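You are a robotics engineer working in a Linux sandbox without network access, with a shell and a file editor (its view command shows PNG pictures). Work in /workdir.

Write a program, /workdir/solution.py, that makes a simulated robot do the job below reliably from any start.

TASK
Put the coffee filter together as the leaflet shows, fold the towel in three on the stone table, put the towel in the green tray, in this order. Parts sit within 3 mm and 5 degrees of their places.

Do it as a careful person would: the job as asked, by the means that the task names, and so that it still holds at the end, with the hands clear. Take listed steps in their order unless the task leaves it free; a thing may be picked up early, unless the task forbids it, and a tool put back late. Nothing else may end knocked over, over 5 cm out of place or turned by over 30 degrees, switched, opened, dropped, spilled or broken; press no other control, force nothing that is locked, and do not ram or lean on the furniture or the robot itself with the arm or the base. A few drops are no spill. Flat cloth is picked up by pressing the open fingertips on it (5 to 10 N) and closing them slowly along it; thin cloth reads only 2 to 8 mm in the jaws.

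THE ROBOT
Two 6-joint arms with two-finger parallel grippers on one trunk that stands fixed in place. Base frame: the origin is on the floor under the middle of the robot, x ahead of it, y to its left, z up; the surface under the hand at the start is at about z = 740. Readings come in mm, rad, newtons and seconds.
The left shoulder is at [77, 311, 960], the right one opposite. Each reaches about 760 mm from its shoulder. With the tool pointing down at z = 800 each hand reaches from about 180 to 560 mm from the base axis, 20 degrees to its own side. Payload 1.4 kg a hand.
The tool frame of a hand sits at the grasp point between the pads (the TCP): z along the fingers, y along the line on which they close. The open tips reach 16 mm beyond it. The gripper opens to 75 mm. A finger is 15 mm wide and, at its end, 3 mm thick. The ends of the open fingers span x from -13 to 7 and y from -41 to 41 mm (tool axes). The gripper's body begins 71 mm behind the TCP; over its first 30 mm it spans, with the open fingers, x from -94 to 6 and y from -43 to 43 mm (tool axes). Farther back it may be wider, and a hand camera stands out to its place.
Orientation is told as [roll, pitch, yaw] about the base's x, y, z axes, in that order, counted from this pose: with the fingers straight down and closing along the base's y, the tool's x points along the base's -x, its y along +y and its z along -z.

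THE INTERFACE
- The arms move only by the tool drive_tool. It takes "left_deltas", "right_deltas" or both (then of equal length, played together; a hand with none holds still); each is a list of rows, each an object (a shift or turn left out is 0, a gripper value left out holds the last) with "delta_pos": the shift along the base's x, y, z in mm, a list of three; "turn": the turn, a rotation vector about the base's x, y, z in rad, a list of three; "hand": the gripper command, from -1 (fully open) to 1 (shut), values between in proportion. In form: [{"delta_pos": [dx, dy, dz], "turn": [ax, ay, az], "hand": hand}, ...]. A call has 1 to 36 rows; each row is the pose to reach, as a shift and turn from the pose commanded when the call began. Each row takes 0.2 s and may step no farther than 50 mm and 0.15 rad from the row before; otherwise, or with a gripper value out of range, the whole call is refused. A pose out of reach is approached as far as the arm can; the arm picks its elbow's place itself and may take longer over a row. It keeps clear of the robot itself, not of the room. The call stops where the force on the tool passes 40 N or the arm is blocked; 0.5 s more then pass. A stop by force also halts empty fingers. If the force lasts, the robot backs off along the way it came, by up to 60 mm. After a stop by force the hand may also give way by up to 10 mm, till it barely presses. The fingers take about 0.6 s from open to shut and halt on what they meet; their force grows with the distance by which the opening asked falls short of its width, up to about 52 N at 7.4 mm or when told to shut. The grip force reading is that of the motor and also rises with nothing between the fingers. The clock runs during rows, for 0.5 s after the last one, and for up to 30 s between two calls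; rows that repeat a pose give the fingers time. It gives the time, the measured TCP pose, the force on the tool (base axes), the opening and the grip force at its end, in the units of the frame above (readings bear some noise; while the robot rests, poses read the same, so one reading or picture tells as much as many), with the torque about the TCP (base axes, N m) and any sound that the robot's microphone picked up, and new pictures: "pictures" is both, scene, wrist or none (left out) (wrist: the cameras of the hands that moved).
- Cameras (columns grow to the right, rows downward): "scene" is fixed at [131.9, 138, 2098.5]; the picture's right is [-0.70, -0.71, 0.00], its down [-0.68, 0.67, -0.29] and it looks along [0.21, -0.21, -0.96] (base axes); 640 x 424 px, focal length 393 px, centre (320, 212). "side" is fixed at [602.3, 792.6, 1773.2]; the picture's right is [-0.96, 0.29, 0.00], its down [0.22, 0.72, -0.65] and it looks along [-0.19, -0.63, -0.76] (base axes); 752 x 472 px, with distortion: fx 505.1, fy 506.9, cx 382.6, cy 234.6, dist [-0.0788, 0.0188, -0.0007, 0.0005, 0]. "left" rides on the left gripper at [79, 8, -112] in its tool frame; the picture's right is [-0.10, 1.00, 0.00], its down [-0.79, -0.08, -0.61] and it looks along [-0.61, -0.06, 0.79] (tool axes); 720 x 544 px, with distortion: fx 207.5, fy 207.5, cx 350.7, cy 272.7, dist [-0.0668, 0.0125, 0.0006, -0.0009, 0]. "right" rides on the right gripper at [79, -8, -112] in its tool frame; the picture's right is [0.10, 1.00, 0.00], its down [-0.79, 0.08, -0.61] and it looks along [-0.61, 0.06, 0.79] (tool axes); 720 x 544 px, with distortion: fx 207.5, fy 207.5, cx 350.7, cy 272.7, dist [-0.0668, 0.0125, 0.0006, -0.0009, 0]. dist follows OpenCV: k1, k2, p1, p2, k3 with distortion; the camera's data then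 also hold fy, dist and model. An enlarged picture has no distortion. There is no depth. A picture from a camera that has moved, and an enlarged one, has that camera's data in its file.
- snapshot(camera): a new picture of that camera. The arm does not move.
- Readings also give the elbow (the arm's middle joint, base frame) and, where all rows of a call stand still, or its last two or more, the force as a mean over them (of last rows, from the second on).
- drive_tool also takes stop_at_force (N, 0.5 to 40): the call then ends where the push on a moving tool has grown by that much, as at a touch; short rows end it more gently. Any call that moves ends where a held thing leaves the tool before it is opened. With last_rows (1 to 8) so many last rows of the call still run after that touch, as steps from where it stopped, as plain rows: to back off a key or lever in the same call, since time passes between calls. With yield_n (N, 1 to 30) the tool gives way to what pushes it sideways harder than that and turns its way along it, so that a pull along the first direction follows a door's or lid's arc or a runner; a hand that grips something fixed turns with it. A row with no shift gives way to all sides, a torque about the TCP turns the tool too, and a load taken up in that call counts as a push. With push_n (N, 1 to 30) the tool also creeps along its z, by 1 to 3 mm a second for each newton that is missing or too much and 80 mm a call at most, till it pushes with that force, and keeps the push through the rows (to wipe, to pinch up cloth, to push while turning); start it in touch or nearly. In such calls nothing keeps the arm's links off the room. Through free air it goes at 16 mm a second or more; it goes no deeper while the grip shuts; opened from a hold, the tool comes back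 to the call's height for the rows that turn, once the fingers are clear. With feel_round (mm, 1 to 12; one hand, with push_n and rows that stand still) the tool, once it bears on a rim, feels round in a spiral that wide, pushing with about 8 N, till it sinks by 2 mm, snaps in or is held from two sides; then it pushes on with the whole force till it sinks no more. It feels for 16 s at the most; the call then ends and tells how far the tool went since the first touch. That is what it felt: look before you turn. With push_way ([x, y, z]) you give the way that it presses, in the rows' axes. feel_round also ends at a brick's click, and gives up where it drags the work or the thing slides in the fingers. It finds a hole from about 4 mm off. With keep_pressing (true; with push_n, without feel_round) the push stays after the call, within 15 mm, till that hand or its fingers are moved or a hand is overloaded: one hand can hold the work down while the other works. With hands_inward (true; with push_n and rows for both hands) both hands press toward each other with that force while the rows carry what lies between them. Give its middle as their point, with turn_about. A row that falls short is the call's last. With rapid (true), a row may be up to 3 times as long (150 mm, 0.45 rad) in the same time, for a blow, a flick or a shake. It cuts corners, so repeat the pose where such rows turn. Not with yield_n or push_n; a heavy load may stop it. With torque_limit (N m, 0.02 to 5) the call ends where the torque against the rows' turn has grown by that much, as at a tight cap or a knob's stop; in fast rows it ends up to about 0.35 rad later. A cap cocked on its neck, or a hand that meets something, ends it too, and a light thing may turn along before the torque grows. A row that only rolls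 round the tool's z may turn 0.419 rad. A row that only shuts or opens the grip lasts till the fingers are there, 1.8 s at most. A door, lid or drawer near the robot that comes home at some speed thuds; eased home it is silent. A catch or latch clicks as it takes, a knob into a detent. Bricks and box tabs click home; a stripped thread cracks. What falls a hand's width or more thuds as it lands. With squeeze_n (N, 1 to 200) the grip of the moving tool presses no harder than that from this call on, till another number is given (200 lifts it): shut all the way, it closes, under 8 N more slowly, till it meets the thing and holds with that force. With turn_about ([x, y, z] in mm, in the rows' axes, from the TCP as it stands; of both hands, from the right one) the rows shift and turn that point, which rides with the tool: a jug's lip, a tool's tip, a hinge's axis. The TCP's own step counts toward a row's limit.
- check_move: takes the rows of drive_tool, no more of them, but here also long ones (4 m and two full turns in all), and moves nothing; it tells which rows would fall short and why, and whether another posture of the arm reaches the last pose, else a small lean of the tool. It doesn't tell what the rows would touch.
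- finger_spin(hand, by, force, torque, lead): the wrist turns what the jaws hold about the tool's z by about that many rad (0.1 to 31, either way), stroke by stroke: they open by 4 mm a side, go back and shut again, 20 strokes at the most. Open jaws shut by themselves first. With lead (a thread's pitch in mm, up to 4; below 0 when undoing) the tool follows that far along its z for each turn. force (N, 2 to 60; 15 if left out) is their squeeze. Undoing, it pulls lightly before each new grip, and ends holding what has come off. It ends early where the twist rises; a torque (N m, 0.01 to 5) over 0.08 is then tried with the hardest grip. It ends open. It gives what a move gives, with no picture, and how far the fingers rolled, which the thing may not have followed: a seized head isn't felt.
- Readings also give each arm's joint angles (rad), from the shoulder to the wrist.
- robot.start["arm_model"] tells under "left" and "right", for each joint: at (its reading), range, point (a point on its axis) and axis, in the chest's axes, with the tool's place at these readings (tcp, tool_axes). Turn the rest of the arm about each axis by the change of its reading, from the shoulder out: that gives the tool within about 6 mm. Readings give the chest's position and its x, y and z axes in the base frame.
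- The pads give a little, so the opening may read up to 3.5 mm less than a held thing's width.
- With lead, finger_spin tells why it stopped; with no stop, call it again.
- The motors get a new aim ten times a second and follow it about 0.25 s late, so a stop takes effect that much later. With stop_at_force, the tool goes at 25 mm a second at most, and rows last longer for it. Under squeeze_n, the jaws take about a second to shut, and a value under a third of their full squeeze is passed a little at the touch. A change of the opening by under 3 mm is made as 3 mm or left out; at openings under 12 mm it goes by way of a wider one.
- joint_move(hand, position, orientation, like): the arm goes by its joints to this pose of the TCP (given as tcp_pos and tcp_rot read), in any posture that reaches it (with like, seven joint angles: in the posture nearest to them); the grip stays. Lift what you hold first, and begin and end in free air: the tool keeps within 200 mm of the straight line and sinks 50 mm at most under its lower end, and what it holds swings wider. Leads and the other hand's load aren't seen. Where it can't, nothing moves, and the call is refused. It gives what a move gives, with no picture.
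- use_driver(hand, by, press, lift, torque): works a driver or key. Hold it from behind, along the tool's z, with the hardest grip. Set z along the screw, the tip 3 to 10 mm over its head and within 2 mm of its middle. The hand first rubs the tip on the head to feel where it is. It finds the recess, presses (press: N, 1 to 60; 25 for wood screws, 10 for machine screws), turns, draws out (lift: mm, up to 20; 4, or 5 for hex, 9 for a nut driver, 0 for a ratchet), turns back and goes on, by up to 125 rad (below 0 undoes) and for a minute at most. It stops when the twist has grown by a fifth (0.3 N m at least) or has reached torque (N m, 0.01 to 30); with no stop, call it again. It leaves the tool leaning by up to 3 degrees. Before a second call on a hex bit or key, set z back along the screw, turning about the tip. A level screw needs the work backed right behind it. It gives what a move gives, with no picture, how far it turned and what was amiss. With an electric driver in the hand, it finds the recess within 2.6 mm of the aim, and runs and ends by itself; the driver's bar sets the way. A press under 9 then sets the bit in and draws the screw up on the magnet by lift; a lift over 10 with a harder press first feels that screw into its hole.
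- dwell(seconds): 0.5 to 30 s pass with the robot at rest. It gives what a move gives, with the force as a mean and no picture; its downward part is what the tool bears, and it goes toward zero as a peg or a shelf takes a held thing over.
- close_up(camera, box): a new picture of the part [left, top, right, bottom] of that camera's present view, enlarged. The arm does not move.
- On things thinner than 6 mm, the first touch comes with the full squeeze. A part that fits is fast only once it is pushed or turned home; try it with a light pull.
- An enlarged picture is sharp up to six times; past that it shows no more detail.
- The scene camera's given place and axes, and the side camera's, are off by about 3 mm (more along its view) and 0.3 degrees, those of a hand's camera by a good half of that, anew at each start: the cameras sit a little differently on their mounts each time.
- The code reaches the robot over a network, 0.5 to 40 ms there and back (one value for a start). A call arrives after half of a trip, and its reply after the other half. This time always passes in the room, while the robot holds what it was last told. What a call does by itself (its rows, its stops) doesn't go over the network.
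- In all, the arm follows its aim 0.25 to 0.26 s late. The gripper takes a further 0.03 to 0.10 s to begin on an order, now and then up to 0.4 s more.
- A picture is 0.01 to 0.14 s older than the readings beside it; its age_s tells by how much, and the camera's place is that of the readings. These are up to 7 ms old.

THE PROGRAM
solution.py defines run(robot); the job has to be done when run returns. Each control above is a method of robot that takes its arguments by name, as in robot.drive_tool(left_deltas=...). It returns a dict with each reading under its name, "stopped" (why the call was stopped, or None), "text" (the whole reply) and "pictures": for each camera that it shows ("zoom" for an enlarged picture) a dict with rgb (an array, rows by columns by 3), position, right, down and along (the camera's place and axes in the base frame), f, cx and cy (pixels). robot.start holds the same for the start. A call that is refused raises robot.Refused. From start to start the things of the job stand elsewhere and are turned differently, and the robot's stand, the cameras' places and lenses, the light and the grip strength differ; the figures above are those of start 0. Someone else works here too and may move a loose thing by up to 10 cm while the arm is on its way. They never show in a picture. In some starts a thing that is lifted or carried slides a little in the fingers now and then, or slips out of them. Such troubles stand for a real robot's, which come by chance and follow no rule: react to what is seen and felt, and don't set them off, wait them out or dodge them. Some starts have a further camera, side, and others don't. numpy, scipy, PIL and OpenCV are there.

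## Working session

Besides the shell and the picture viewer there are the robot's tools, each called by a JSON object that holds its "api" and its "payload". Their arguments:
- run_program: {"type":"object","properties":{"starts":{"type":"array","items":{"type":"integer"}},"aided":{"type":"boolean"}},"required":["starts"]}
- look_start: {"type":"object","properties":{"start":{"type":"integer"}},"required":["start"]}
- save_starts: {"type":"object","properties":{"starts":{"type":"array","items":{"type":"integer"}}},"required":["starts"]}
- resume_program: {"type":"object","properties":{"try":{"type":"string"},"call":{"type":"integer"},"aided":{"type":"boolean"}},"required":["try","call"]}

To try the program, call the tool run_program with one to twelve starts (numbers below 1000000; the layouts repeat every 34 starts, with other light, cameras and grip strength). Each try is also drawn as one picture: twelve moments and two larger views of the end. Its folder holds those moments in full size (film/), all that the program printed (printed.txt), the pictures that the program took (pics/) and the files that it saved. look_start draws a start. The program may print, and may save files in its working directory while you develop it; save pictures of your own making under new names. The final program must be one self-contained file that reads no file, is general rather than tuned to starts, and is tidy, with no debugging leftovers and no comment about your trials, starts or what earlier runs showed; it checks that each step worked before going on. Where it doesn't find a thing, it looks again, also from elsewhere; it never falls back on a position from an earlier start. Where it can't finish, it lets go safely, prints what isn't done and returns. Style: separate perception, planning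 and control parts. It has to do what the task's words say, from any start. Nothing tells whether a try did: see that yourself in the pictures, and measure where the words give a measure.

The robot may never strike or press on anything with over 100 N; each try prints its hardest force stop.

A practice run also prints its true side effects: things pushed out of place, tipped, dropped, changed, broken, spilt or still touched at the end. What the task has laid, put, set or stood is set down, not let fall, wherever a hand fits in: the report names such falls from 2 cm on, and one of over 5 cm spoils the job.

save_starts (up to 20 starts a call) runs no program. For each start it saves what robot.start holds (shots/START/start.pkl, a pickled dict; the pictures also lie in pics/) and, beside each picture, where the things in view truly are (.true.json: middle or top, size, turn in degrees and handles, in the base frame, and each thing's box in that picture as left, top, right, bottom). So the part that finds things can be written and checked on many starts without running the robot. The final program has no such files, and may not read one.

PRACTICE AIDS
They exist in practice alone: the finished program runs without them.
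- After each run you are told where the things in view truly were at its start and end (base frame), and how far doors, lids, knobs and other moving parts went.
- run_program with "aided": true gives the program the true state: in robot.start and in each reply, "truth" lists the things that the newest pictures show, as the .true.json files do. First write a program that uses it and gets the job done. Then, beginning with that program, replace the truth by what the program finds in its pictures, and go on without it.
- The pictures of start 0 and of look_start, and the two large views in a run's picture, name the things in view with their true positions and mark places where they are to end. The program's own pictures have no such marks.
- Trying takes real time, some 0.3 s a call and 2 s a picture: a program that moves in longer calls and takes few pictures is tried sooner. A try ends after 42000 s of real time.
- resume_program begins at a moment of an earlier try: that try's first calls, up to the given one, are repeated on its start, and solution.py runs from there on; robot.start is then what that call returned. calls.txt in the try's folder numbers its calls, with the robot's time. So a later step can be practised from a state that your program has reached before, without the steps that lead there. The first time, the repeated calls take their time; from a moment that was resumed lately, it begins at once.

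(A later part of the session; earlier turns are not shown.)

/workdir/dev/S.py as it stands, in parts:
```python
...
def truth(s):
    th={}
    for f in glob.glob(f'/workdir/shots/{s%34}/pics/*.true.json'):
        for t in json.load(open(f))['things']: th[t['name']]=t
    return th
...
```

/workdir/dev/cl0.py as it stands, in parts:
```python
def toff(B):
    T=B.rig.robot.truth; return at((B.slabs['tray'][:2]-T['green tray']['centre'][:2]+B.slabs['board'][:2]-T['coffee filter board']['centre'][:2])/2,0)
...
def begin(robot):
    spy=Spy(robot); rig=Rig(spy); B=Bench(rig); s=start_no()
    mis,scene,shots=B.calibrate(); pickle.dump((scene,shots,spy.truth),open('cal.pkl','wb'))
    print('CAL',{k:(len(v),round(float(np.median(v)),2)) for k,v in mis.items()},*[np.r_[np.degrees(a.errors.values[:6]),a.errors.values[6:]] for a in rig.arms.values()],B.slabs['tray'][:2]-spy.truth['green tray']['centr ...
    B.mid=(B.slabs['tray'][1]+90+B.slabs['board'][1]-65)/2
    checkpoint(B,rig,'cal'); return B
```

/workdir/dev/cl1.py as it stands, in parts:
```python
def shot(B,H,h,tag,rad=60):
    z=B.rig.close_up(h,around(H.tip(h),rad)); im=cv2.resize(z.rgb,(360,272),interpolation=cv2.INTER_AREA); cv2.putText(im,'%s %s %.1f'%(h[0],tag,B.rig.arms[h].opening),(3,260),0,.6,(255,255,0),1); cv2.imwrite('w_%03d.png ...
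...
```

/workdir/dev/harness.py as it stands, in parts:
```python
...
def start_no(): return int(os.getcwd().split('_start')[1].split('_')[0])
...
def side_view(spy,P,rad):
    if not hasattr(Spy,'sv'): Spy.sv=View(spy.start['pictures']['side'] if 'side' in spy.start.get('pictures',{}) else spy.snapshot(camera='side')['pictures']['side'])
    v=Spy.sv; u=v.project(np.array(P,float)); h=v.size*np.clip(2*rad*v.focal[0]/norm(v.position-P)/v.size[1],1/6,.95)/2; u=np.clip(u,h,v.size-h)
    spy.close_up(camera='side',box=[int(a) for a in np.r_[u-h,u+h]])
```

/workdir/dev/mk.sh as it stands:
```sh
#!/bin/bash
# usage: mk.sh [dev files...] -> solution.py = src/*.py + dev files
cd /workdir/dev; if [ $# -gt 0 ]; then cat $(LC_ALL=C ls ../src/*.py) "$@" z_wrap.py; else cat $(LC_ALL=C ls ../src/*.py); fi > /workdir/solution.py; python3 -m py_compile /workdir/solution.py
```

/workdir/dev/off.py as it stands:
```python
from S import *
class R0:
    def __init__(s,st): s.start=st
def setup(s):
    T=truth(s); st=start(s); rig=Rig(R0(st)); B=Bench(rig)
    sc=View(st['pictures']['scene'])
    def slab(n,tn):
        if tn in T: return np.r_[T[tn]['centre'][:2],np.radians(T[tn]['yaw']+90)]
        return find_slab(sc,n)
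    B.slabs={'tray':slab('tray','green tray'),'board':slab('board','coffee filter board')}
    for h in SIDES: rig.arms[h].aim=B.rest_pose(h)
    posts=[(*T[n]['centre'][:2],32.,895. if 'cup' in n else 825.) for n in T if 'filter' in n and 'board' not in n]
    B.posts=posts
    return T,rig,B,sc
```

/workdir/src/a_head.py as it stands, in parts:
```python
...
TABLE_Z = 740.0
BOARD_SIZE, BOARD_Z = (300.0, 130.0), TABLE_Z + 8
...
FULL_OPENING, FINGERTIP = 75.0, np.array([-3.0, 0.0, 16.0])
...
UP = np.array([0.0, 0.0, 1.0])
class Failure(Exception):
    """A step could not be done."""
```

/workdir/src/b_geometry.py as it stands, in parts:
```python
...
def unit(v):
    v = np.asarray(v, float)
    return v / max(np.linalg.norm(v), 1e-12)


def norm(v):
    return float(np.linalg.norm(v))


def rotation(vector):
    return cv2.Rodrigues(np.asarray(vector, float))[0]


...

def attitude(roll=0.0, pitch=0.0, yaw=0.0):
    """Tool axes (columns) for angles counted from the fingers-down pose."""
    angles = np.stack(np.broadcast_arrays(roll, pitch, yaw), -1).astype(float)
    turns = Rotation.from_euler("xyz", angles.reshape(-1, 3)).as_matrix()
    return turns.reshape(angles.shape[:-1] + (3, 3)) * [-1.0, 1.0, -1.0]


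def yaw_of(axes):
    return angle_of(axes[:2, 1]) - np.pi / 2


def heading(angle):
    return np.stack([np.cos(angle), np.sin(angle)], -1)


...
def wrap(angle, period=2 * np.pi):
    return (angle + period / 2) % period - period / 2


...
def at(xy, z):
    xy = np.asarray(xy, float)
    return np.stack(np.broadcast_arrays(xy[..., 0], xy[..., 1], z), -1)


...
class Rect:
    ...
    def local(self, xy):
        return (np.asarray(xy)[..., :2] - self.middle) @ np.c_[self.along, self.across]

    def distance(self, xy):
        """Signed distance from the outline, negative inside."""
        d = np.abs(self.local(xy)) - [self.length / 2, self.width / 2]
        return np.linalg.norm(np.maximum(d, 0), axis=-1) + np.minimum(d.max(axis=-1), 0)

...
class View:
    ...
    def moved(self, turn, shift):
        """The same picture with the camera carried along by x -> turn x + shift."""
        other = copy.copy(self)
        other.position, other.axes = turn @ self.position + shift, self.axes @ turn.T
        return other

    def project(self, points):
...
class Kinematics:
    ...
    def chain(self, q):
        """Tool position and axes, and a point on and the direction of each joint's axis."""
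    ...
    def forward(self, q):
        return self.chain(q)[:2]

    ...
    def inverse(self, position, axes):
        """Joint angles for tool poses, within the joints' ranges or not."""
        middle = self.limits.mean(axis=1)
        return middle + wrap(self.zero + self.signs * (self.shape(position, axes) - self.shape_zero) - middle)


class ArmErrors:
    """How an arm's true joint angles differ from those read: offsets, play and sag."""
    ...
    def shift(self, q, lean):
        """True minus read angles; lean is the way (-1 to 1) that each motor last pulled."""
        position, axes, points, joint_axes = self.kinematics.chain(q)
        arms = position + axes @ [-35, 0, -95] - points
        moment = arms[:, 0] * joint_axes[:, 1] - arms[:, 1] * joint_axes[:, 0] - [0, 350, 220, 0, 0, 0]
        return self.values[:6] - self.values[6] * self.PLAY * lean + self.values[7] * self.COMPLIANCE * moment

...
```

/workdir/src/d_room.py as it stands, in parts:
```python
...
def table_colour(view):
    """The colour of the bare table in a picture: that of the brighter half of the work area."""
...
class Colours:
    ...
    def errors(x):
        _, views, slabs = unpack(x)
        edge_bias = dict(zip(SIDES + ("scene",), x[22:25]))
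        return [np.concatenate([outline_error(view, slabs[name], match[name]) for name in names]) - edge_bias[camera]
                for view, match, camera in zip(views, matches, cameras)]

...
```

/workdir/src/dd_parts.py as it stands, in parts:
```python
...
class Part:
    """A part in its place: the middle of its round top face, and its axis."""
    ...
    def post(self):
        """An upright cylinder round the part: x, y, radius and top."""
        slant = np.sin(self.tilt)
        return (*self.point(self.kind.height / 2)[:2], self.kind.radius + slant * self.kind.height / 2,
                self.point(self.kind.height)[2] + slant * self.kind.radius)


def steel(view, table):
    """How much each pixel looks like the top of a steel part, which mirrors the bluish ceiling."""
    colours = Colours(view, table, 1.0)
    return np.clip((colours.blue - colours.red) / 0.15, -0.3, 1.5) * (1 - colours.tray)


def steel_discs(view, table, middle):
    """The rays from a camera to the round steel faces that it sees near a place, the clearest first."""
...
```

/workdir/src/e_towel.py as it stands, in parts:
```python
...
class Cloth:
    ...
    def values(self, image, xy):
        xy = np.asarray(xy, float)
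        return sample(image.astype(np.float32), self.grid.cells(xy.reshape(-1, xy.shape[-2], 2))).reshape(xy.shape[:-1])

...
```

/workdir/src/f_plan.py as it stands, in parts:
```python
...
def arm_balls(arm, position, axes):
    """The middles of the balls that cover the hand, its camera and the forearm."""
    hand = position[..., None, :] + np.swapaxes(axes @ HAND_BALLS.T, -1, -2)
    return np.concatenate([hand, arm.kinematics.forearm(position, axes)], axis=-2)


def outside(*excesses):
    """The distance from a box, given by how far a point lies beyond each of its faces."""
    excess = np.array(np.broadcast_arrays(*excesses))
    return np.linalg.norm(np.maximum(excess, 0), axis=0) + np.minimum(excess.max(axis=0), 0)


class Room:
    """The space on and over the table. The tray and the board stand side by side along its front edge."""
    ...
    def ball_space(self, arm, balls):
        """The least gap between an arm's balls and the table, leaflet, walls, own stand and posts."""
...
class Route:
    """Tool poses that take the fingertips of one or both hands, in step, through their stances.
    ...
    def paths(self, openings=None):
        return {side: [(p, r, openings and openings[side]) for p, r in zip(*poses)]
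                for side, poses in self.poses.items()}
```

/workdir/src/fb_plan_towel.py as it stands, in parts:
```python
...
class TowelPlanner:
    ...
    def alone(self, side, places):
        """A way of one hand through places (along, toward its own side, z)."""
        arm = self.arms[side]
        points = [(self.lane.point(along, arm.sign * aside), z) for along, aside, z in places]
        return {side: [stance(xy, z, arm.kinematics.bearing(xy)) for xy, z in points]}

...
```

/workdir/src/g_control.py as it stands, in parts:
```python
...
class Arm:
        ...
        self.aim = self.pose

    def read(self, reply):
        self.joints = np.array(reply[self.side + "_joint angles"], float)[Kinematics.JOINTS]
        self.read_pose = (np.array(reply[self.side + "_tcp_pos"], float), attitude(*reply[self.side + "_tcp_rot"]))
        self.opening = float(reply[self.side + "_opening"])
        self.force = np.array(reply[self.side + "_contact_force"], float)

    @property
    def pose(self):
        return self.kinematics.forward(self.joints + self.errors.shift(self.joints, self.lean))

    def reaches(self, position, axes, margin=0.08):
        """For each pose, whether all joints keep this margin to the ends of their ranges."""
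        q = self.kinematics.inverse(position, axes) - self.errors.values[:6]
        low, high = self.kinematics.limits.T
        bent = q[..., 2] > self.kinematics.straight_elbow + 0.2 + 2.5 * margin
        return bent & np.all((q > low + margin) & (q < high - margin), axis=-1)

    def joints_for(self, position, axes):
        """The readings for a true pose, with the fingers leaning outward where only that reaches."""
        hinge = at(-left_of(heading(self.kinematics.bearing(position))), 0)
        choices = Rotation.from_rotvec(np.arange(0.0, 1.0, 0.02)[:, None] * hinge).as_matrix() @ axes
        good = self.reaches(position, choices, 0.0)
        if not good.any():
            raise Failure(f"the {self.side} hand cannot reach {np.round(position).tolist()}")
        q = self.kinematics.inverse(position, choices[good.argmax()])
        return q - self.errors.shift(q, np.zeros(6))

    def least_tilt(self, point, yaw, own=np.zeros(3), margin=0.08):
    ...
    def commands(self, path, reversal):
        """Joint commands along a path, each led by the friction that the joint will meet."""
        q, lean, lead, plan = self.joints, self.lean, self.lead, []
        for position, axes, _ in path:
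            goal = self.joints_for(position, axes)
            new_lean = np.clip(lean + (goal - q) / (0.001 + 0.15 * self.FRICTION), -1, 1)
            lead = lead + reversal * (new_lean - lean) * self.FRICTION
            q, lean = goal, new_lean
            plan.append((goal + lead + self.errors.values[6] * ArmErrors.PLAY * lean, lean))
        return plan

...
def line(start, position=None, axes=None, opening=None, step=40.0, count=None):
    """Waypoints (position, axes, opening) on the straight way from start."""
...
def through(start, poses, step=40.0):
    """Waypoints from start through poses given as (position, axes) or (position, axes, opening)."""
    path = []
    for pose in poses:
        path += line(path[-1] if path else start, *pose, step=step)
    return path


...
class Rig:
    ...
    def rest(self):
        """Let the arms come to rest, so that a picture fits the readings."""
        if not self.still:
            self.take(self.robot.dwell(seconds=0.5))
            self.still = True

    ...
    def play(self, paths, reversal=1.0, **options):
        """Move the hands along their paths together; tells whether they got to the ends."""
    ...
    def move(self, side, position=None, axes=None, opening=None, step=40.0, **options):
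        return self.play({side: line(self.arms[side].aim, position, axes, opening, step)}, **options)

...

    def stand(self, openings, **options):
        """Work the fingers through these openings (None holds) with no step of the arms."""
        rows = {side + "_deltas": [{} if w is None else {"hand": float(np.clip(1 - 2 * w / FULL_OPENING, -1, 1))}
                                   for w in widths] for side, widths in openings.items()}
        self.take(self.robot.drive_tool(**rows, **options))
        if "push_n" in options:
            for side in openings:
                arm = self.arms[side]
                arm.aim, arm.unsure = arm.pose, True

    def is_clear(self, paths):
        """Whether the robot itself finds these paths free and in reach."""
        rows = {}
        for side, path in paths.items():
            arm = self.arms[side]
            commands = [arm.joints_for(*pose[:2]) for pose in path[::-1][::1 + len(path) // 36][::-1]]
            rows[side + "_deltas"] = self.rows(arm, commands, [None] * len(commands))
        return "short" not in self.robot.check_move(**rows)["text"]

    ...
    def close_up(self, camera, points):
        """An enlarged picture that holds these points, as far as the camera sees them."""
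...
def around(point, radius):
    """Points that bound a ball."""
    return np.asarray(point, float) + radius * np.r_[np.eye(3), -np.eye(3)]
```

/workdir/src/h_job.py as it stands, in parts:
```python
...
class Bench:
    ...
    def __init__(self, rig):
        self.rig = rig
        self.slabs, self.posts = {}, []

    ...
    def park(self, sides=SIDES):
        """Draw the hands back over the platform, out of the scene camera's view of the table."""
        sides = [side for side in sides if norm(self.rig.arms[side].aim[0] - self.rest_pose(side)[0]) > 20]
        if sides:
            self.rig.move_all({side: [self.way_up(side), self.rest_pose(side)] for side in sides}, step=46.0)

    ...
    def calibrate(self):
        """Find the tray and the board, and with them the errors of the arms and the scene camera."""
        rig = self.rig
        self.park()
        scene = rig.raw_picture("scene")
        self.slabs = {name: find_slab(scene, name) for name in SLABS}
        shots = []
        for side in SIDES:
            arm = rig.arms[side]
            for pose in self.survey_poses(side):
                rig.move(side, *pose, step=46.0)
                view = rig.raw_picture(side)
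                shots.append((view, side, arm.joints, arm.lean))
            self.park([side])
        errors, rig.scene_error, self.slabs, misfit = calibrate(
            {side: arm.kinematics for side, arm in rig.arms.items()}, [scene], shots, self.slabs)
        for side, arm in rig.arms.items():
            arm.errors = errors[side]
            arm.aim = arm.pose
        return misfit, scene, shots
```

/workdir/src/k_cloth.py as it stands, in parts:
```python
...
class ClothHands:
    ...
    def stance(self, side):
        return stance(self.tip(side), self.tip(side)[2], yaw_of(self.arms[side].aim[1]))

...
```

```bash
cd /workdir; python3 - <<'E'
import re
f='src/g_control.py'; s=open(f).read()
s=s.replace('''    @property
    def pose(self):
        return self.kinematics.forward(self.joints + self.errors.shift(self.joints, self.lean))
''','''    @property
    def angles(self):
        return self.joints + self.errors.shift(self.joints, self.lean)

    @property
    def pose(self):
        return self.kinematics.forward(self.angles)
''')
s=s.replace('''    def joints_for(self, position, axes):
        """The readings for a true pose, with the fingers leaning outward where only that reaches."""''','''    def angles_for(self, position, axes):
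        """The true joint angles for a pose, with the fingers leaning outward where only that reaches."""''')
s=s.replace('''        q = self.kinematics.inverse(position, choices[good.argmax()])
        return q - self.errors.shift(q, np.zeros(6))
''','''        return self.kinematics.inverse(position, choices[good.argmax()])

    def reading_for(self, angles, lean):
        return angles - self.errors.shift(angles - self.errors.values[:6], lean)
''')
s=s.replace('''        q, lean, lead, plan = self.joints, self.lean, self.lead, []
        for position, axes, _ in path:
            goal = self.joints_for(position, axes)''','''        q, lean, lead, plan = self.angles, self.lean, self.lead, []
        for position, axes, _ in path:
            goal = self.angles_for(position, axes)''')
s=s.replace("plan.append((goal + lead + self.errors.values[6] * ArmErrors.PLAY * lean, lean))","plan.append((self.reading_for(goal, lean) + lead, lean))")
s=s.replace("commands = [arm.joints_for(*pose[:2]) for pose in path[::-1][::1 + len(path) // 36][::-1]]","commands = [command for command, _ in arm.commands(path[::-1][::1 + len(path) // 36][::-1], 0.0)]")
s=s.replace('''    def stand(self, openings''','''    def shift(self, side, way, **options):
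        """Move a hand by this much from where it truly is, without turning it."""
        start = self.arms[side].pose
        return self.play({side: line(start, start[0] + way, step=10.0)}, **options)

    def nudge(self, side, own, goal, tolerance, tries=4):
        """Bring the tool's point own to the goal with the three stiff joints alone."""
        arm = self.arms[side]
        for _ in range(tries):
            self.rest()
            position, axes, points, hinges = arm.kinematics.chain(arm.angles)
            point = position + axes @ own
            if norm((goal - point) * [1, 1, 0.6]) < tolerance:
                break
            step = np.linalg.solve(np.cross(hinges[:3], point - points[:3]).T, goal - point)
            self.play({side: [(*arm.kinematics.forward(arm.angles + np.r_[step, 0, 0, 0]), None)]}, reversal=0.7)

    def stand(self, openings''')
open(f,'w').write(s)
f='src/b_geometry.py'; s=open(f).read()
s=s.replace('''def attitude(roll''','''def turn_onto(a, b):
    """The least rotation that takes the direction a to the direction b."""
    return rotation(unit(np.cross(a, b)) * np.arctan2(norm(np.cross(a, b)), a @ b))


def attitude(roll''')
open(f,'w').write(s)
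E
cat > src/fa_plan_filter.py <<'E'


# ======================================================================== planning: the filter

PAD = np.array([-2.0, 0.0, 9.0])
CLEARANCE = 35.0


def jaw_width(kind):
    return min(kind.grip_width + 22, FULL_OPENING)


def hand_gap(position, axes, opening, posts):
    """The least gap between the posts and a hand with its jaws at this opening."""
    half = opening / 2
    balls = np.array([(-3, half + 1, 9, 8), (-5, half + 2, -10, 11), (-10, half + 2, -38, 17), (-20, 25, -88, 24),
                      (-72, 25, -88, 24), (-42, 0, -125, 62), (79, 0, -112, 28)])
    balls = np.r_[balls, balls * [1, -1, 1, 1]]
    x, y, z = np.moveaxis(position[..., None] + axes @ balls[:, :3].T, -2, 0)
    gaps = [outside(np.hypot(x - px, y - py) - radius, z - top) - balls[:, 3] for px, py, radius, top in posts]
    return np.min(gaps + [np.full(x.shape, 99.0)], axis=(0, -1))


class FilterPlanner:
    """Chooses the cup's site, and how the hand is turned to take and to set each part."""

    TILTS = np.arange(0.0, 1.11, 0.1)[:, None]
    TURNS = np.linspace(-1.8, 1.8, 19)

    def __init__(self, arm, tray, board):
        self.arm, self.board, self.room = arm, board, Room(tray, board)

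    def holds(self, part, others, lift):
        """Hand attitudes on a part, by tilt and turn, and the worth of each from its seat up to lift."""
        yaws = self.arm.kinematics.bearing(part.centre) + self.TURNS
        axes = turn_onto(UP, part.axis) @ attitude(0.0, -self.TILTS, yaws)
        worth = []
        for level in (0.0, lift):
            position = part.point(part.kind.grip_level + level) - axes @ PAD
            gap = hand_gap(position, axes, jaw_width(part.kind), [other.post() for other in others])
            space = np.nan_to_num(self.room.ball_space(self.arm, arm_balls(self.arm, position, axes)))
            room = np.minimum(gap, space - 3)
            worth.append(np.where(self.arm.reaches(position, axes) & (room > 0), np.minimum(room, 14), -np.inf))
        return axes, np.min(worth, axis=0) - 10 * self.TILTS - 2 * abs(self.TURNS)

    def grasp(self, part, goal, others):
        """The attitudes in which the hand takes a part and sets it in its goal, or None."""
        take, take_worth = self.holds(part, others, CLEARANCE)
        entry = max([other.point(other.kind.height)[2] - goal.point(0)[2] for other in others
                     if norm((other.centre - goal.centre)[:2]) < 20] + [0.0])
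        give, give_worth = self.holds(goal, [other for other in others if norm((other.centre - goal.centre)[:2]) >= 20],
                                      entry + CLEARANCE)
        worth = take_worth.max(axis=1) + give_worth.max(axis=1)
        tilt = worth.argmax()
        if np.isfinite(worth[tilt]):
            return take[tilt, take_worth[tilt].argmax()], give[tilt, give_worth[tilt].argmax()]
        return None

    def site(self, cup, others):
        """The nearest place where the cup stands level and firm, and where the hand can build on it."""
        def standing(xy):
            foot = BOARD_Z if self.board.distance(xy) < 0 else TABLE_Z
            return Part(CUP, at(xy, foot + CUP.level))

        def can_build(xy):
            stages = [seated(kind, standing(xy)) for kind in (CHAMBER, LID)]
            return all(np.isfinite(self.holds(stage, others, CLEARANCE + 25)[1][:6]).any() for stage in stages)

        here = cup.point(0)[:2]
        edge = self.board.distance(here)
        if cup.tilt < 0.05 and (edge < -15 or edge > 30) and can_build(here):
            return None
        spots = self.board.point(*np.mgrid[-130:131:5, -45:46:5].reshape(2, -1))
        for xy in sorted(spots, key=lambda xy: norm(xy - here)):
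            free = all(norm(xy - other.post()[:2]) > other.post()[2] + CUP.radius + 14 for other in others)
            if free and can_build(xy) and self.grasp(cup, standing(xy), others):
                return standing(xy)
        raise Failure("there is no place to build the filter")

    def look_way(self, room, xy, z):
        """The route to a pose from which the hand's camera looks down on a place at a slant."""
        arms, bearing = self.arms, self.arm.kinematics.bearing(xy)
        for back, turn in itertools.product((10, 60, 110, -40), (0, 0.7, -0.7, 1.3, -1.3)):
            way = {self.arm.side: [stance(xy[:2] - back * heading(bearing + turn), z, bearing + turn)]}
            if Route(room, arms, way, 60.0, 0.25).lack <= 0:
                return way
        return None


def seated(kind, cup):
    """A part of this kind in its place on the cup."""
    return Part(kind, cup.point(kind.seat + kind.level), cup.axis)
E
python3 - <<'E'
f='/workdir/src/fa_plan_filter.py'; s=open(f).read()
s=s.replace('''    def __init__(self, arm, tray, board):
        self.arm, self.board, self.room = arm, board, Room(tray, board)''','''    def __init__(self, arms, tray, board):
        self.arms, self.board, self.room = arms, board, Room(tray, board)
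        self.arm = min(arms.values(), key=lambda arm: norm(arm.kinematics.base - board.middle))''')
s=s.replace('''    def look_way(self, room, xy, z):
        """The route to a pose from which the hand's camera looks down on a place at a slant."""
        arms, bearing = self.arms, self.arm.kinematics.bearing(xy)''','''    def look_route(self, xy, z):
        """The route to a pose from which the hand's camera looks down on a place at a slant, or None."""
        bearing = self.arm.kinematics.bearing(xy)''')
s=s.replace('''            if Route(room, arms, way, 60.0, 0.25).lack <= 0:
                return way
''','''            route = Route(self.room, self.arms, way, 45.0, 0.25)
            if route.lack <= 0:
                return route
''')
open(f,'w').write(s)
E
cat > src/l_filter_job.py <<'E'


# ======================================================================== the job: the filter

class FilterJob:
    """Stack the chamber on the cup, lower the plunger into it and put the lid on."""

    def __init__(self, bench):
        self.bench, self.rig = bench, bench.rig
        self.planner = FilterPlanner(self.rig.arms, bench.slab("tray"), bench.slab("board"))
        self.arm = self.planner.arm
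        self.side = self.arm.side
        self.loose, self.stack = {}, []

    def everything(self):
        return list(self.loose.values()) + self.stack

    def safe_z(self):
        return max([part.post()[3] for part in self.everything()] + [BOARD_Z + CHAMBER.height + 8]) + 22

    def look(self, middle, radius):
        view = self.rig.close_up(self.side, around(middle, radius))
        return view, steel(view, self.bench.table_colours[self.side])

    def look_at(self, part, reach):
        view, shine = self.look(part.centre, part.kind.radius + reach + 12)
        return track(view, shine, part, reach, 4.0, 0.1)

    def go_and_look(self, xy):
        route = self.planner.look_route(xy, self.safe_z() + 25)
        return route is not None and self.rig.play(route.paths({self.side: FULL_OPENING}))

    def identify(self, eye, ray, wanted):
        """Fits of each wanted kind to the round face that lies on a ray."""
        def on_ray(z):
            return eye + ray * (z - eye[2]) / ray[2]

        guesses = [Part(kind, on_ray(BOARD_Z - 2 + level)) for kind, level in wanted.items()]
        middle = on_ray(BOARD_Z + np.mean(list(wanted.values())))
        if not self.go_and_look(middle):
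            return []
        view, shine = self.look(middle, 72)
        return [track(view, shine, guess, 11.0, 8.0, 0.25) for guess in guesses]

    def likeness(self, part, level):
        """How well a fit shows, and how well its height suits a part that stands on the board or the table."""
        foot = Part(part.kind, part.centre - (level - part.kind.level) * part.axis, part.axis)
        on_board = part.tilt < 0.07 and self.planner.board.distance(foot.point(0)) < 3
        error = foot.lowest - (BOARD_Z if on_board else TABLE_Z)
        return part.seen - (error / 12) ** 2 - (part.tilt > 0.5)

    def sightings(self):
        """Rays to round steel faces: from the scene camera, then from the hand at several places."""
        board, colours = self.planner.board, self.bench.table_colours
        self.bench.park()
        view = self.rig.close_up("scene", around(at(board.middle, BOARD_Z), 250))
        yield view.position, steel_discs(view, colours["scene"], board.middle)
        for along in (-110, 0, 110):
            if self.go_and_look(board.point(along, 0)):
                view = self.rig.picture(self.side)
                yield view.position, steel_discs(view, colours[self.side], board.middle)

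    def survey(self, kinds):
        """Find the loose parts of these kinds and the top of the stack."""
        wanted = {kind: kind.level for kind in kinds}
        if self.stack:
            top = self.stack[-1].kind
            wanted[top] = top.seat + top.level
        fits = []
        for eye, rays in self.sightings():
            for ray in rays:
                if any(norm(np.cross(row[0][1].centre - eye, ray)) < 22 for row in fits):
                    continue
                row = sorted(((self.likeness(part, wanted[part.kind]), part) for part in self.identify(eye, ray, wanted)),
                             key=lambda entry: -entry[0])
                if row and row[0][0] > 0.3:
                    fits.append(row)
                table = [{part.kind: (worth, part) for worth, part in row} for row in fits]
                choices = [[row[kind] for row, kind in zip(rows, wanted)]
                           for rows in itertools.permutations(table, len(wanted))]
                best = max(choices, key=lambda choice: sum(worth for worth, _ in choice), default=None)
                if best and min(worth for worth, _ in best) > 0.2:
                    self.loose = {part.kind: part for _, part in best if part.kind in kinds}
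                    if self.stack:
                        self.restack(best[-1][1])
                    return
        raise Failure("a part of the filter is not to be found upright")

    def restack(self, top):
        """Take the place of the whole stack from that of its top part."""
        cup = Part(CUP, top.point(CUP.level - top.kind.seat), top.axis)
        self.stack = [seated(part.kind, cup) for part in self.stack]

    def travel(self, position, axes, hanging, opening=None):
        """Go over all parts to a pose, with something that hangs this far below the TCP."""
        z = self.safe_z() + hanging
        start, first_axes = self.arm.aim
        poses = [(at(start, max(z, start[2])), first_axes), (at(position, max(z, position[2])), axes, opening),
                 (position, axes)]
        return self.rig.play({self.side: through(self.arm.aim, poses)})

    def pick(self, part, axes):
        """Take a part and lift it; gives it in the tool's frame, or None."""
        kind, rig, side = part.kind, self.rig, self.side
        self.travel(part.point(kind.height + 22) - axes @ PAD, axes, 20, jaw_width(kind))
        found = self.look_at(part, 9.0)
        if found.seen < 0.5:
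            return None
        rig.nudge(side, PAD, found.point(kind.height + 22), 1.5)
        rig.shift(side, found.point(kind.grip_level) - self.pad(), stop_at_force=9.0)
        rig.nudge(side, PAD, found.point(kind.grip_level), 1.2, 3)
        position, axes = self.arm.pose
        rig.stand({side: [0.0]}, squeeze_n=20.0)
        rig.shift(side, 20 * found.axis)
        return self.in_hand(found.moved(axes.T, -axes.T @ position), 5.0)

    def pad(self):
        position, axes = self.arm.pose
        return position + axes @ PAD

    def placed(self, held):
        position, axes = self.arm.pose
        return held.moved(axes, position)

    def in_hand(self, held, reach, picture=None):
        """The held part anew in the tool's frame, or None if the hand has lost it."""
        if abs(self.arm.opening - held.kind.grip_width) > 5:
            return None
        picture = picture or self.look(self.placed(held).centre, 50)
        found = track(*picture, self.placed(held), reach, reach, reach / 40)
        position, axes = self.arm.pose
        return found.moved(axes.T, -axes.T @ position) if found.seen > 0.3 else held

    def line_up(self, held, axes, under, gap):
        """Hold the part this far over the rim of the one under it; gives both anew, or None for a lost one."""
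        axes = turn_onto(axes @ held.axis, under.axis) @ axes
        self.rig.move(self.side, under.centre + gap * under.axis - axes @ held.point(0), axes, step=15.0)
        for _ in range(3):
            self.rig.nudge(self.side, held.point(0), under.centre + gap * under.axis, 0.9 if gap < 10 else 2.0)
            picture = self.look((under.centre + self.placed(held).centre) / 2, 40 + (gap + held.kind.level) / 4)
            held = self.in_hand(held, 3.0, picture)
            found = track(*picture, under, 2.5 if gap < 10 else 8.0, 0.7 if gap < 10 else 2.0, 0.01, 1.1 if gap < 10 else 1.5)
            if held is None or found.seen < 0.4:
                return held, None
            under = found
            miss = norm(np.cross(self.placed(held).point(0) - under.centre, under.axis))
            if gap > 10 or miss < 0.9:
                break
        return held, under

    def lower(self, held, goal):
        """Lower the held part till it bears; gives how far it is above its goal."""
        self.rig.shift(self.side, (goal.point(0) - self.placed(held).point(0)) @ UP * goal.axis - 4 * goal.axis,
                       stop_at_force=6.0)
        return (self.placed(held).point(0) - goal.point(0))[2]

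    def release(self, kind):
        self.rig.stand({self.side: [24.0 if kind is PLUNGER else jaw_width(kind)] * 2})
        self.rig.shift(self.side, max(self.safe_z() + 8 - self.pad()[2], 30) * UP)

    def set_cup(self):
        cup = self.loose[CUP]
        others = [part for part in self.loose.values() if part is not cup]
        goal = self.planner.site(cup, others)
        if goal is not None:
            take, give = self.planner.grasp(cup, goal, others)
            held = self.pick(cup, take)
            if held is None:
                return False
            give = turn_onto(give @ held.axis, UP) @ give
            self.rig.move(self.side, goal.point(14) - give @ held.point(0), give, step=15.0)
            self.rig.nudge(self.side, held.point(0), goal.point(10), 2.0)
            self.lower(held, goal)
            self.release(CUP)
            cup = self.look_at(goal, 8.0)
            if cup.seen < 0.5 or cup.tilt > 0.05:
                return False
        del self.loose[CUP]
        self.stack = [Part(CUP, cup.centre)]
        return True

    def add(self, kind):
        part, under = self.loose[kind], self.stack[-1]
        attitudes = self.planner.grasp(part, seated(kind, self.stack[0]), [p for p in self.everything() if p is not part])
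        if attitudes is None:
            raise Failure(f"the hand cannot take the {kind.name}")
        held = self.pick(part, attitudes[0])
        if held is None:
            return False
        del self.loose[kind]
        axes = attitudes[1]
        self.travel(under.centre + 28 * UP - axes @ held.point(0), axes, kind.grip_level + 12)
        held, under = self.line_up(held, axes, under, 28.0)
        for attempt in range(4):
            if held is None or under is None:
                return False
            held, under = self.line_up(held, axes, under, 4.0)
            if held is None or under is None:
                return False
            self.restack(under)
            goal = seated(kind, self.stack[0])
            above = self.lower(held, goal)
            self.note("lowered", held, above)
            if above > 4 and attempt:
                self.rig.stand({self.side: [None] * 2}, push_n=6.0, push_way=[0, 0, -1], feel_round=3.0)
                above = (self.placed(held).point(0) - goal.point(0))[2]
                self.note("felt", held, above)
            if above < 4 or (kind is PLUNGER and above < 25):
                break
            self.rig.shift(self.side, 14 * UP)
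        self.release(kind)
        if kind is not PLUNGER:
            self.stack.append(goal)
        top = self.look_at(self.stack[-1], 6.0)
        self.note("top", top, (top.centre - self.stack[-1].centre))
        return True
E
python3 - <<'E'
f='/workdir/src/h_job.py'; s=open(f).read()
s=s.replace("self.slabs, self.posts = {}, []","self.slabs, self.posts, self.table_colours = {}, [], {}")
s=s.replace("            self.park([side])\n        errors,","            self.table_colours[side] = np.median([table_colour(shot[0]) for shot in shots if shot[1] == side], axis=0)\n            self.park([side])\n        self.table_colours[\"scene\"] = table_colour(scene)\n        errors,")
open(f,'w').write(s)
E
cat > dev/fl.py <<'E'
TN={'cup':'plain filter cup','chamber':'pierced filter chamber','plunger':'filter plunger','lid':'filter lid'}
def tr(J,n): t=J.rig.robot.truth[TN[n]]; return t['centre'],t['tilt']
_track=track; FD={'ims':{},'J':None}
def track(view,shine,guess,*a):
    p=_track(view,shine,guess,*a); J=FD['J']; spy=J.rig.robot; n=spy.n
    if n not in FD['ims']: FD['ims']={n:np.clip(view.rgb*1.4,0,255).astype(np.uint8),'k':0}; FD['rec']=[]
    im=FD['ims'][n]; k=FD['ims']['k']; FD['ims']['k']+=1
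    for q,col in ((guess,(255,255,0)),(p,(0,255,0) if p.seen>.3 else (255,0,0))):
        R=turn_onto(UP,q.axis)
        for u in view.project(q.centre+at(heading(np.arange(0,6.28,.2))*q.kind.radius,0)@R.T): cv2.circle(im,(int(u[0]),int(u[1])),2,col,-1)
    cv2.putText(im,'%d #%d %s %.2f t%.1f'%(start_no(),n,p.kind.name,p.seen,np.degrees(p.tilt)),(5,28+28*k),0,.9,(255,255,255),2); cv2.imwrite('p_%03d.png'%n,im[...,::-1])
    t=spy.truth.get(TN[p.kind.name]); e=p.point(p.kind.height/2)-t['centre']-toff(J.bench) if t else None
    if p.seen>.25 or a[0]<10: print('TRACK #%d'%n,p.kind.name,'seen %.2f'%p.seen,'moved',p.centre-guess.centre,'tilt %.1f/%s'%(np.degrees(p.tilt),t and t['tilt']),'err',e)
    FD['rec'].append((guess,a,p)); pickle.dump((view,J.bench.table_colours[J.side],FD['rec'],dict(spy.truth),toff(J.bench),J.arm.pose),open('p_%03d.pkl'%n,'wb'))
    return p
def note(J,tag,p,x):
    J.rig.robot.snapshot(camera=J.side); T=J.rig.robot.truth; c=np.array(T[TN['cup']]['centre'])
    print('NOTE',tag,p.kind.name,np.round(x,1),{n:((np.array(T[TN[n]]['centre'])-c).tolist(),T[TN[n]]['tilt']) for n in TN if n!='cup' and TN[n] in T and norm((np.array(T[TN[n]]['centre'])-c)[:2])<30},'cup',c,T[TN['cup']]['tilt'])
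    side_view(J.rig.robot,c+[0,0,60],70); cv2.imwrite('s_%03d.png'%J.rig.robot.n,J.rig.robot.last['pictures']['zoom']['rgb'][...,::-1])
FilterJob.note=note
E
cat > dev/e13.py <<'E'
def run(robot):
    B=begin(robot); J=FilterJob(B); FD['J']=J
    J.survey([CUP,CHAMBER,PLUNGER,LID]); print('STEP survey')
    print('STEP cup',J.set_cup())
    for k in (CHAMBER,PLUNGER,LID):
        ok=J.add(k); print('STEP',k.name,ok)
        if not ok: break
    B.park()
E
cd dev; ./mk.sh harness.py cl0.py fl.py e13.py; cat > t9.py <<'E'
from off import *
N={'plain filter cup':CUP,'pierced filter chamber':CHAMBER,'filter plunger':PLUNGER,'filter lid':LID}
for s in range(34):
    T,rig,B,sc=setup(s); t0=time.time()
    if B.slabs['tray'] is None: B.slabs['tray']=np.array([400,-400,0.])
    P=FilterPlanner(rig.arms,B.slab('tray'),B.slab('board')); parts={}
    for n,k in N.items():
        c=np.array(T[n]['centre']); l=P.board.local(c); ex=abs(l)-[150,65]; d=P.board.along*np.sign(l[0]) if ex[0]>ex[1] else P.board.across*np.sign(l[1])
        t=np.radians(T[n]['tilt']); ax=at(d*np.sin(t),np.cos(t)); parts[k]=Part(k,c+ax*(k.level-k.height/2),ax)
    cup=parts.pop(CUP); out=[]
    try: g=P.site(cup,list(parts.values()))
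    except Failure: print(s,'NO SITE'); continue
    tl=lambda a,p:'%.1f'%np.arccos(-a[:,2]@p.axis)
    if g: out.append('cup moves %d tilt %s'%(norm(g.point(29)-cup.point(29)),tl(P.grasp(cup,g,list(parts.values()))[0],cup))); cup=g
    st=[cup]
    for k in (CHAMBER,PLUNGER,LID):
        p=parts.pop(k); a=P.grasp(p,seated(k,cup),list(parts.values())+st)
        out.append(k.name+' '+('NONE' if a is None else tl(a[0],p)+' y%.1f'%wrap(yaw_of(a[0])-P.arm.kinematics.bearing(p.centre)))+('' if P.look_route(p.centre,870) else ' NOLOOK'))
        if k is not PLUNGER: st.append(seated(k,cup))
    print(s,P.arm.side,out,'%.1fs'%(time.time()-t0))
E
python3 t9.py
```

```text
0 left ['cup moves 11 tilt 0.0', 'chamber 0.0 y-0.0', 'plunger 0.0 y0.0', 'lid 0.1 y-0.6'] 0.0s
1 left ['cup moves 5 tilt 0.0', 'chamber 0.0 y0.0', 'plunger 0.0 y0.0', 'lid 0.0 y-0.0'] 0.0s
2 left ['cup moves 31 tilt 0.5', 'chamber 0.0 y0.0', 'plunger 0.3 y-0.6', 'lid 0.2 y0.0'] 0.0s
3 left ['chamber 0.1 y-0.0', 'plunger 0.2 y0.0', 'lid 0.0 y-0.2'] 0.0s
4 left ['cup moves 14 tilt 0.2', 'chamber 0.3 y0.0', 'plunger 0.3 y0.0', 'lid 0.3 y-0.2'] 0.0s
5 left ['chamber 0.1 y-0.0', 'plunger 0.2 y0.0', 'lid 0.4 y-0.0'] 0.0s
6 left ['cup moves 12 tilt 0.0', 'chamber 0.1 y0.0', 'plunger 0.2 y0.0', 'lid 0.0 y0.0'] 0.0s
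7 left ['cup moves 11 tilt nan', 'chamber 0.1 y-0.0', 'plunger 0.2 y0.0', 'lid 0.0 y0.2'] 0.0s
8 left ['cup moves 29 tilt 0.6', 'chamber 0.3 y0.0', 'plunger 0.3 y0.0', 'lid 0.3 y-0.0'] 0.0s
9 left ['chamber 0.0 y0.0', 'plunger 0.3 y-0.8', 'lid 0.3 y0.6'] 0.0s
10 left ['chamber nan y0.0', 'plunger 0.2 y-0.0', 'lid 0.1 y-0.8'] 0.0s
11 left ['cup moves 20 tilt 0.0', 'chamber 0.0 y0.0', 'plunger 0.2 y-1.0', 'lid 0.2 y1.0'] 0.0s
12 left ['cup moves 6 tilt 0.0', 'chamber 0.0 y0.0', 'plunger 0.1 y0.0', 'lid 0.0 y0.0'] 0.0s
13 left ['cup moves 51 tilt 0.5', 'chamber 0.2 y0.0', 'plunger 0.3 y0.0', 'lid 0.3 y-0.0'] 0.0s
14 right ['chamber 0.0 y-1.8', 'plunger 0.0 y0.0', 'lid 0.0 y0.0'] 0.0s
15 left ['chamber 0.0 y0.0', 'plunger 0.3 y0.2', 'lid 0.3 y-0.6'] 0.0s
16 left ['cup moves 29 tilt 0.8', 'chamber 0.7 y0.0', 'plunger 0.4 y-0.6', 'lid 0.3 y-0.0'] 0.0s
17 left ['cup moves 28 tilt 0.4', 'chamber 0.0 y0.0', 'plunger 0.9 y-1.6', 'lid 0.0 y-1.0'] 0.0s
18 left ['cup moves 7 tilt 0.0', 'chamber 0.0 y-0.0', 'plunger 0.2 y0.0', 'lid 0.1 y0.0'] 0.0s
19 left ['cup moves 34 tilt 0.0', 'chamber nan y0.0', 'plunger 0.0 y0.0', 'lid 0.0 y0.0'] 0.0s
20 left ['chamber nan y0.0', 'plunger 0.0 y0.0', 'lid 0.0 y0.0'] 0.0s
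21 left ['chamber 0.0 y0.0', 'plunger 0.0 y0.0', 'lid 0.0 y-1.0'] 0.0s
22 left ['chamber 0.0 y0.0', 'plunger 0.3 y0.0', 'lid 0.3 y-0.2'] 0.0s
23 left ['cup moves 38 tilt 0.4', 'chamber 0.0 y0.0', 'plunger 0.2 y0.0', 'lid 0.1 y0.4'] 0.0s
24 left ['cup moves 14 tilt 0.0', 'chamber 0.0 y0.0', 'plunger 0.1 y-0.0', 'lid 0.1 y1.2'] 0.0s
25 left ['chamber 0.0 y-0.0', 'plunger 0.2 y0.0', 'lid 0.1 y0.0'] 0.0s
26 left ['cup moves 62 tilt 0.0', 'chamber 0.0 y-0.0', 'plunger 0.0 y0.8', 'lid 0.0 y0.0'] 0.1s
27 left ['cup moves 6 tilt 0.1', 'chamber 0.0 y-0.0', 'plunger 0.3 y0.0', 'lid 0.3 y-0.8'] 0.0s
28 left ['cup moves 33 tilt 0.0', 'chamber 0.1 y0.0', 'plunger 0.2 y0.0', 'lid 0.0 y0.0'] 0.0s
29 left ['cup moves 34 tilt 0.0', 'chamber 0.0 y1.6', 'plunger 0.0 y0.0', 'lid 0.0 y0.0'] 0.0s
30 left ['cup moves 35 tilt 0.3', 'chamber 0.3 y-0.4', 'plunger 0.3 y-0.0', 'lid 0.3 y0.0'] 0.0s
31 left ['cup moves 35 tilt 0.3', 'chamber 0.3 y0.0', 'plunger 0.3 y0.4', 'lid 0.5 y-1.2'] 0.0s
32 NO SITE
33 left ['cup moves 11 tilt 0.0', 'chamber 0.0 y0.0', 'plunger 0.2 y0.0', 'lid 0.1 y1.2'] 0.0s/workdir/dev/t9.py:13: RuntimeWarning: invalid value encountered in arccos
  tl=lambda a,p:'%.1f'%np.arccos(-a[:,2]@p.axis)
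```

{"api": "run_program", "payload": {"starts": [0,3,4,10,13,19], "aided": true}}

```text
start 0: the program ran to its end; ended at 148 s after 143 calls; force stops 0; side effects: filter chamber is still touched; picture: runs/019_start0/film.png
truly, at the start (base frame, mm): plain filter cup middle [513.0, 236.0, 777.0], turned -84.0 degrees; pierced filter chamber middle [397.0, 287.0, 779.0], turned 83.0 degrees; filter plunger middle [232.0, 169.0, 773.0], turned 129.0 degrees; filter lid middle [407.0, 206.0, 761.0], turned 90.0 degrees; towel middle [470.0, -72.0, 768.0], its own corners [[510.0, -87.0, 741.0], [473.0, -181.0, 741.0], [502.0, -144.0, 776.0], [420.0, -24.0, 743.0]], 16% lying open; stone table top [545.0, -100.0, 740.0], turned -90.0 degrees; towel tray top [346.0, -455.0, 744.0], turned -83.0 degrees; coffee filter board middle [372.0, 206.0, 744.0], turned -90.0 degrees; green tray middle [346.0, -455.0, 751.0], turned -83.0 degrees
truly, at the end (base frame, mm): plain filter cup middle [493.0, 241.0, 777.0], turned -86.0 degrees; pierced filter chamber middle [182.0, 335.0, 1016.0], turned 85.0 degrees; filter plunger middle [232.0, 169.0, 773.0], turned 129.0 degrees; filter lid middle [407.0, 206.0, 761.0], turned 90.0 degrees; towel middle [470.0, -72.0, 768.0], its own corners [[510.0, -87.0, 741.0], [473.0, -181.0, 741.0], [502.0, -144.0, 776.0], [420.0, -24.0, 743.0]], 16% lying open; stone table top [545.0, -100.0, 740.0], turned -90.0 degrees; towel tray top [346.0, -455.0, 744.0], turned -83.0 degrees; green tray middle [346.0, -455.0, 751.0], turned -83.0 degrees; coffee filter board middle [372.0, 206.0, 744.0], turned -90.0 degrees

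start 3: the program ran to its end; ended at 77 s after 66 calls; force stops 0; side effects: none; picture: runs/019_start3/film.png
truly, at the start (base frame, mm): plain filter cup middle [529.0, 259.0, 777.0], turned 46.0 degrees; pierced filter chamber middle [270.0, 186.0, 778.0], turned 159.0 degrees; filter plunger middle [275.0, 320.0, 773.0], turned -148.0 degrees; filter lid middle [423.0, 205.0, 761.0], turned -79.0 degrees; towel middle [511.0, -59.0, 766.0], its own corners [[550.0, -69.0, 741.0], [499.0, -154.0, 741.0], [540.0, -127.0, 770.0], [462.0, 35.0, 741.0]], 17% lying open; stone table top [595.0, -50.0, 740.0], turned -90.0 degrees; towel tray top [417.0, -341.0, 744.0], turned -88.0 degrees; coffee filter board middle [402.0, 267.0, 744.0], turned -93.0 degrees; green tray middle [417.0, -341.0, 751.0], turned -88.0 degrees
truly, at the end (base frame, mm): plain filter cup middle [529.0, 259.0, 777.0], turned 46.0 degrees; pierced filter chamber middle [312.0, 108.0, 774.0], turned 135.0 degrees; filter plunger middle [275.0, 320.0, 773.0], turned -148.0 degrees; filter lid middle [423.0, 205.0, 761.0], turned -79.0 degrees; towel middle [511.0, -59.0, 766.0], its own corners [[550.0, -69.0, 741.0], [499.0, -154.0, 741.0], [540.0, -127.0, 770.0], [462.0, 35.0, 741.0]], 17% lying open; stone table top [595.0, -50.0, 740.0], turned -90.0 degrees; towel tray top [417.0, -341.0, 744.0], turned -88.0 degrees; green tray middle [417.0, -341.0, 751.0], turned -88.0 degrees; coffee filter board middle [402.0, 267.0, 744.0], turned -93.0 degrees

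start 4: the program ran to its end; ended at 204 s after 183 calls; force stops 0; side effects: none; picture: runs/019_start4/film.png
truly, at the start (base frame, mm): plain filter cup middle [577.0, 276.0, 777.0], turned -28.0 degrees; pierced filter chamber middle [318.0, 240.0, 782.0], turned -114.0 degrees; filter plunger middle [294.0, 323.0, 773.0], turned -167.0 degrees; filter lid middle [466.0, 300.0, 761.0], turned 93.0 degrees; towel middle [499.0, -58.0, 761.0], its own corners [[565.0, -69.0, 741.0], [538.0, -157.0, 741.0], [508.0, -147.0, 765.0], [416.0, 2.0, 741.0]], 23% lying open; stone table top [595.0, -50.0, 740.0], turned -90.0 degrees; towel tray top [393.0, -372.0, 744.0], turned -97.0 degrees; coffee filter board middle [431.0, 298.0, 744.0], turned -87.0 degrees; green tray middle [393.0, -372.0, 751.0], turned -97.0 degrees
truly, at the end (base frame, mm): plain filter cup middle [557.0, 280.0, 777.0], turned -28.0 degrees; pierced filter chamber middle [558.0, 279.0, 836.0], turned -105.0 degrees; filter plunger middle [317.0, 322.0, 773.0], turned -155.0 degrees; filter lid middle [466.0, 300.0, 761.0], turned 93.0 degrees; towel middle [499.0, -58.0, 761.0], its own corners [[565.0, -69.0, 741.0], [538.0, -157.0, 741.0], [508.0, -147.0, 765.0], [416.0, 2.0, 741.0]], 23% lying open; stone table top [595.0, -50.0, 740.0], turned -90.0 degrees; towel tray top [393.0, -372.0, 744.0], turned -97.0 degrees; green tray middle [393.0, -372.0, 751.0], turned -97.0 degrees; coffee filter board middle [431.0, 298.0, 744.0], turned -87.0 degrees

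start 10: the program ran to its end; ended at 92 s after 80 calls; force stops 0; side effects: none; picture: runs/019_start10/film.png
truly, at the start (base frame, mm): plain filter cup middle [511.0, 220.0, 777.0], turned -24.0 degrees; pierced filter chamber middle [294.0, 216.0, 782.0], turned -155.0 degrees; filter plunger middle [509.0, 129.0, 771.0], turned 77.0 degrees; filter lid middle [414.0, 207.0, 761.0], turned 88.0 degrees; towel middle [448.0, -122.0, 766.0], its own corners [[490.0, -137.0, 741.0], [479.0, -233.0, 741.0], [466.0, -190.0, 757.0], [443.0, 1.0, 741.0]], 18% lying open; stone table top [545.0, -100.0, 740.0], turned -90.0 degrees; towel tray top [386.0, -439.0, 744.0], turned -104.0 degrees; coffee filter board middle [379.0, 208.0, 744.0], turned -92.0 degrees; green tray middle [386.0, -439.0, 751.0], turned -104.0 degrees
truly, at the end (base frame, mm): plain filter cup middle [511.0, 220.0, 777.0], turned -24.0 degrees; pierced filter chamber middle [297.0, 216.0, 782.0], turned -151.0 degrees; filter plunger middle [509.0, 129.0, 771.0], turned 77.0 degrees; filter lid middle [414.0, 207.0, 761.0], turned 88.0 degrees; towel middle [448.0, -122.0, 766.0], its own corners [[490.0, -137.0, 741.0], [479.0, -233.0, 741.0], [466.0, -190.0, 757.0], [443.0, 1.0, 741.0]], 18% lying open; stone table top [545.0, -100.0, 740.0], turned -90.0 degrees; towel tray top [386.0, -439.0, 744.0], turned -104.0 degrees; coffee filter board middle [379.0, 208.0, 744.0], turned -92.0 degrees; green tray middle [386.0, -439.0, 751.0], turned -104.0 degrees

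start 13: the program ran to its end; ended at 205 s after 196 calls; force stops 0; side effects: filter plunger is still touched; picture: runs/019_start13/film.png
truly, at the start (base frame, mm): plain filter cup middle [590.0, 328.0, 775.0], turned 15.0 degrees; pierced filter chamber middle [496.0, 327.0, 782.0], turned 87.0 degrees; filter plunger middle [287.0, 407.0, 773.0], turned 166.0 degrees; filter lid middle [318.0, 296.0, 759.0], turned 180.0 degrees; towel middle [381.0, 87.0, 769.0], its own corners [[437.0, 78.0, 741.0], [448.0, -15.0, 741.0], [449.0, 23.0, 771.0], [369.0, 187.0, 741.0]], 17% lying open; stone table top [595.0, 50.0, 740.0], turned -90.0 degrees; towel tray top [450.0, -303.0, 744.0], turned -104.0 degrees; coffee filter board middle [425.0, 373.0, 744.0], turned -89.0 degrees; green tray middle [450.0, -303.0, 751.0], turned -104.0 degrees
truly, at the end (base frame, mm): plain filter cup middle [558.0, 364.0, 777.0], turned 24.0 degrees; pierced filter chamber middle [570.0, 366.0, 830.0], turned 85.0 degrees; filter plunger middle [171.0, 337.0, 1014.0], turned 130.0 degrees; filter lid middle [318.0, 296.0, 759.0], turned -180.0 degrees; towel middle [381.0, 87.0, 769.0], its own corners [[437.0, 78.0, 741.0], [448.0, -15.0, 741.0], [449.0, 23.0, 771.0], [369.0, 187.0, 741.0]], 17% lying open; stone table top [595.0, 50.0, 740.0], turned -90.0 degrees; towel tray top [450.0, -303.0, 744.0], turned -104.0 degrees; coffee filter board middle [425.0, 373.0, 744.0], turned -89.0 degrees; green tray middle [450.0, -303.0, 751.0], turned -104.0 degrees

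start 19: the program ran to its end; ended at 220 s after 198 calls; force stops 0; side effects: filter plunger is still touched; picture: runs/019_start19/film.png
truly, at the start (base frame, mm): plain filter cup middle [247.0, 187.0, 774.0], turned -2.0 degrees; pierced filter chamber middle [344.0, 296.0, 782.0], turned 2.0 degrees; filter plunger middle [257.0, 329.0, 773.0], turned 26.0 degrees; filter lid middle [422.0, 345.0, 758.0], turned 4.0 degrees; towel middle [381.0, -62.0, 764.0], its own corners [[422.0, -57.0, 741.0], [394.0, -155.0, 741.0], [406.0, -154.0, 761.0], [314.0, -8.0, 773.0]], 18% lying open; stone table top [545.0, -50.0, 740.0], turned -90.0 degrees; towel tray top [380.0, -394.0, 744.0], turned -85.0 degrees; coffee filter board middle [349.0, 266.0, 744.0], turned -90.0 degrees; green tray middle [380.0, -394.0, 751.0], turned -85.0 degrees
truly, at the end (base frame, mm): plain filter cup middle [250.0, 224.0, 777.0], turned 10.0 degrees; pierced filter chamber middle [250.0, 225.0, 833.0], turned -23.0 degrees; filter plunger middle [189.0, 335.0, 1009.0], turned 21.0 degrees; filter lid middle [422.0, 345.0, 758.0], turned 4.0 degrees; towel middle [381.0, -62.0, 764.0], its own corners [[422.0, -57.0, 741.0], [394.0, -155.0, 741.0], [406.0, -154.0, 761.0], [314.0, -8.0, 773.0]], 18% lying open; stone table top [545.0, -50.0, 740.0], turned -90.0 degrees; towel tray top [380.0, -394.0, 744.0], turned -85.0 degrees; coffee filter board middle [349.0, 266.0, 744.0], turned -90.0 degrees; green tray middle [380.0, -394.0, 751.0], turned -85.0 degrees
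```

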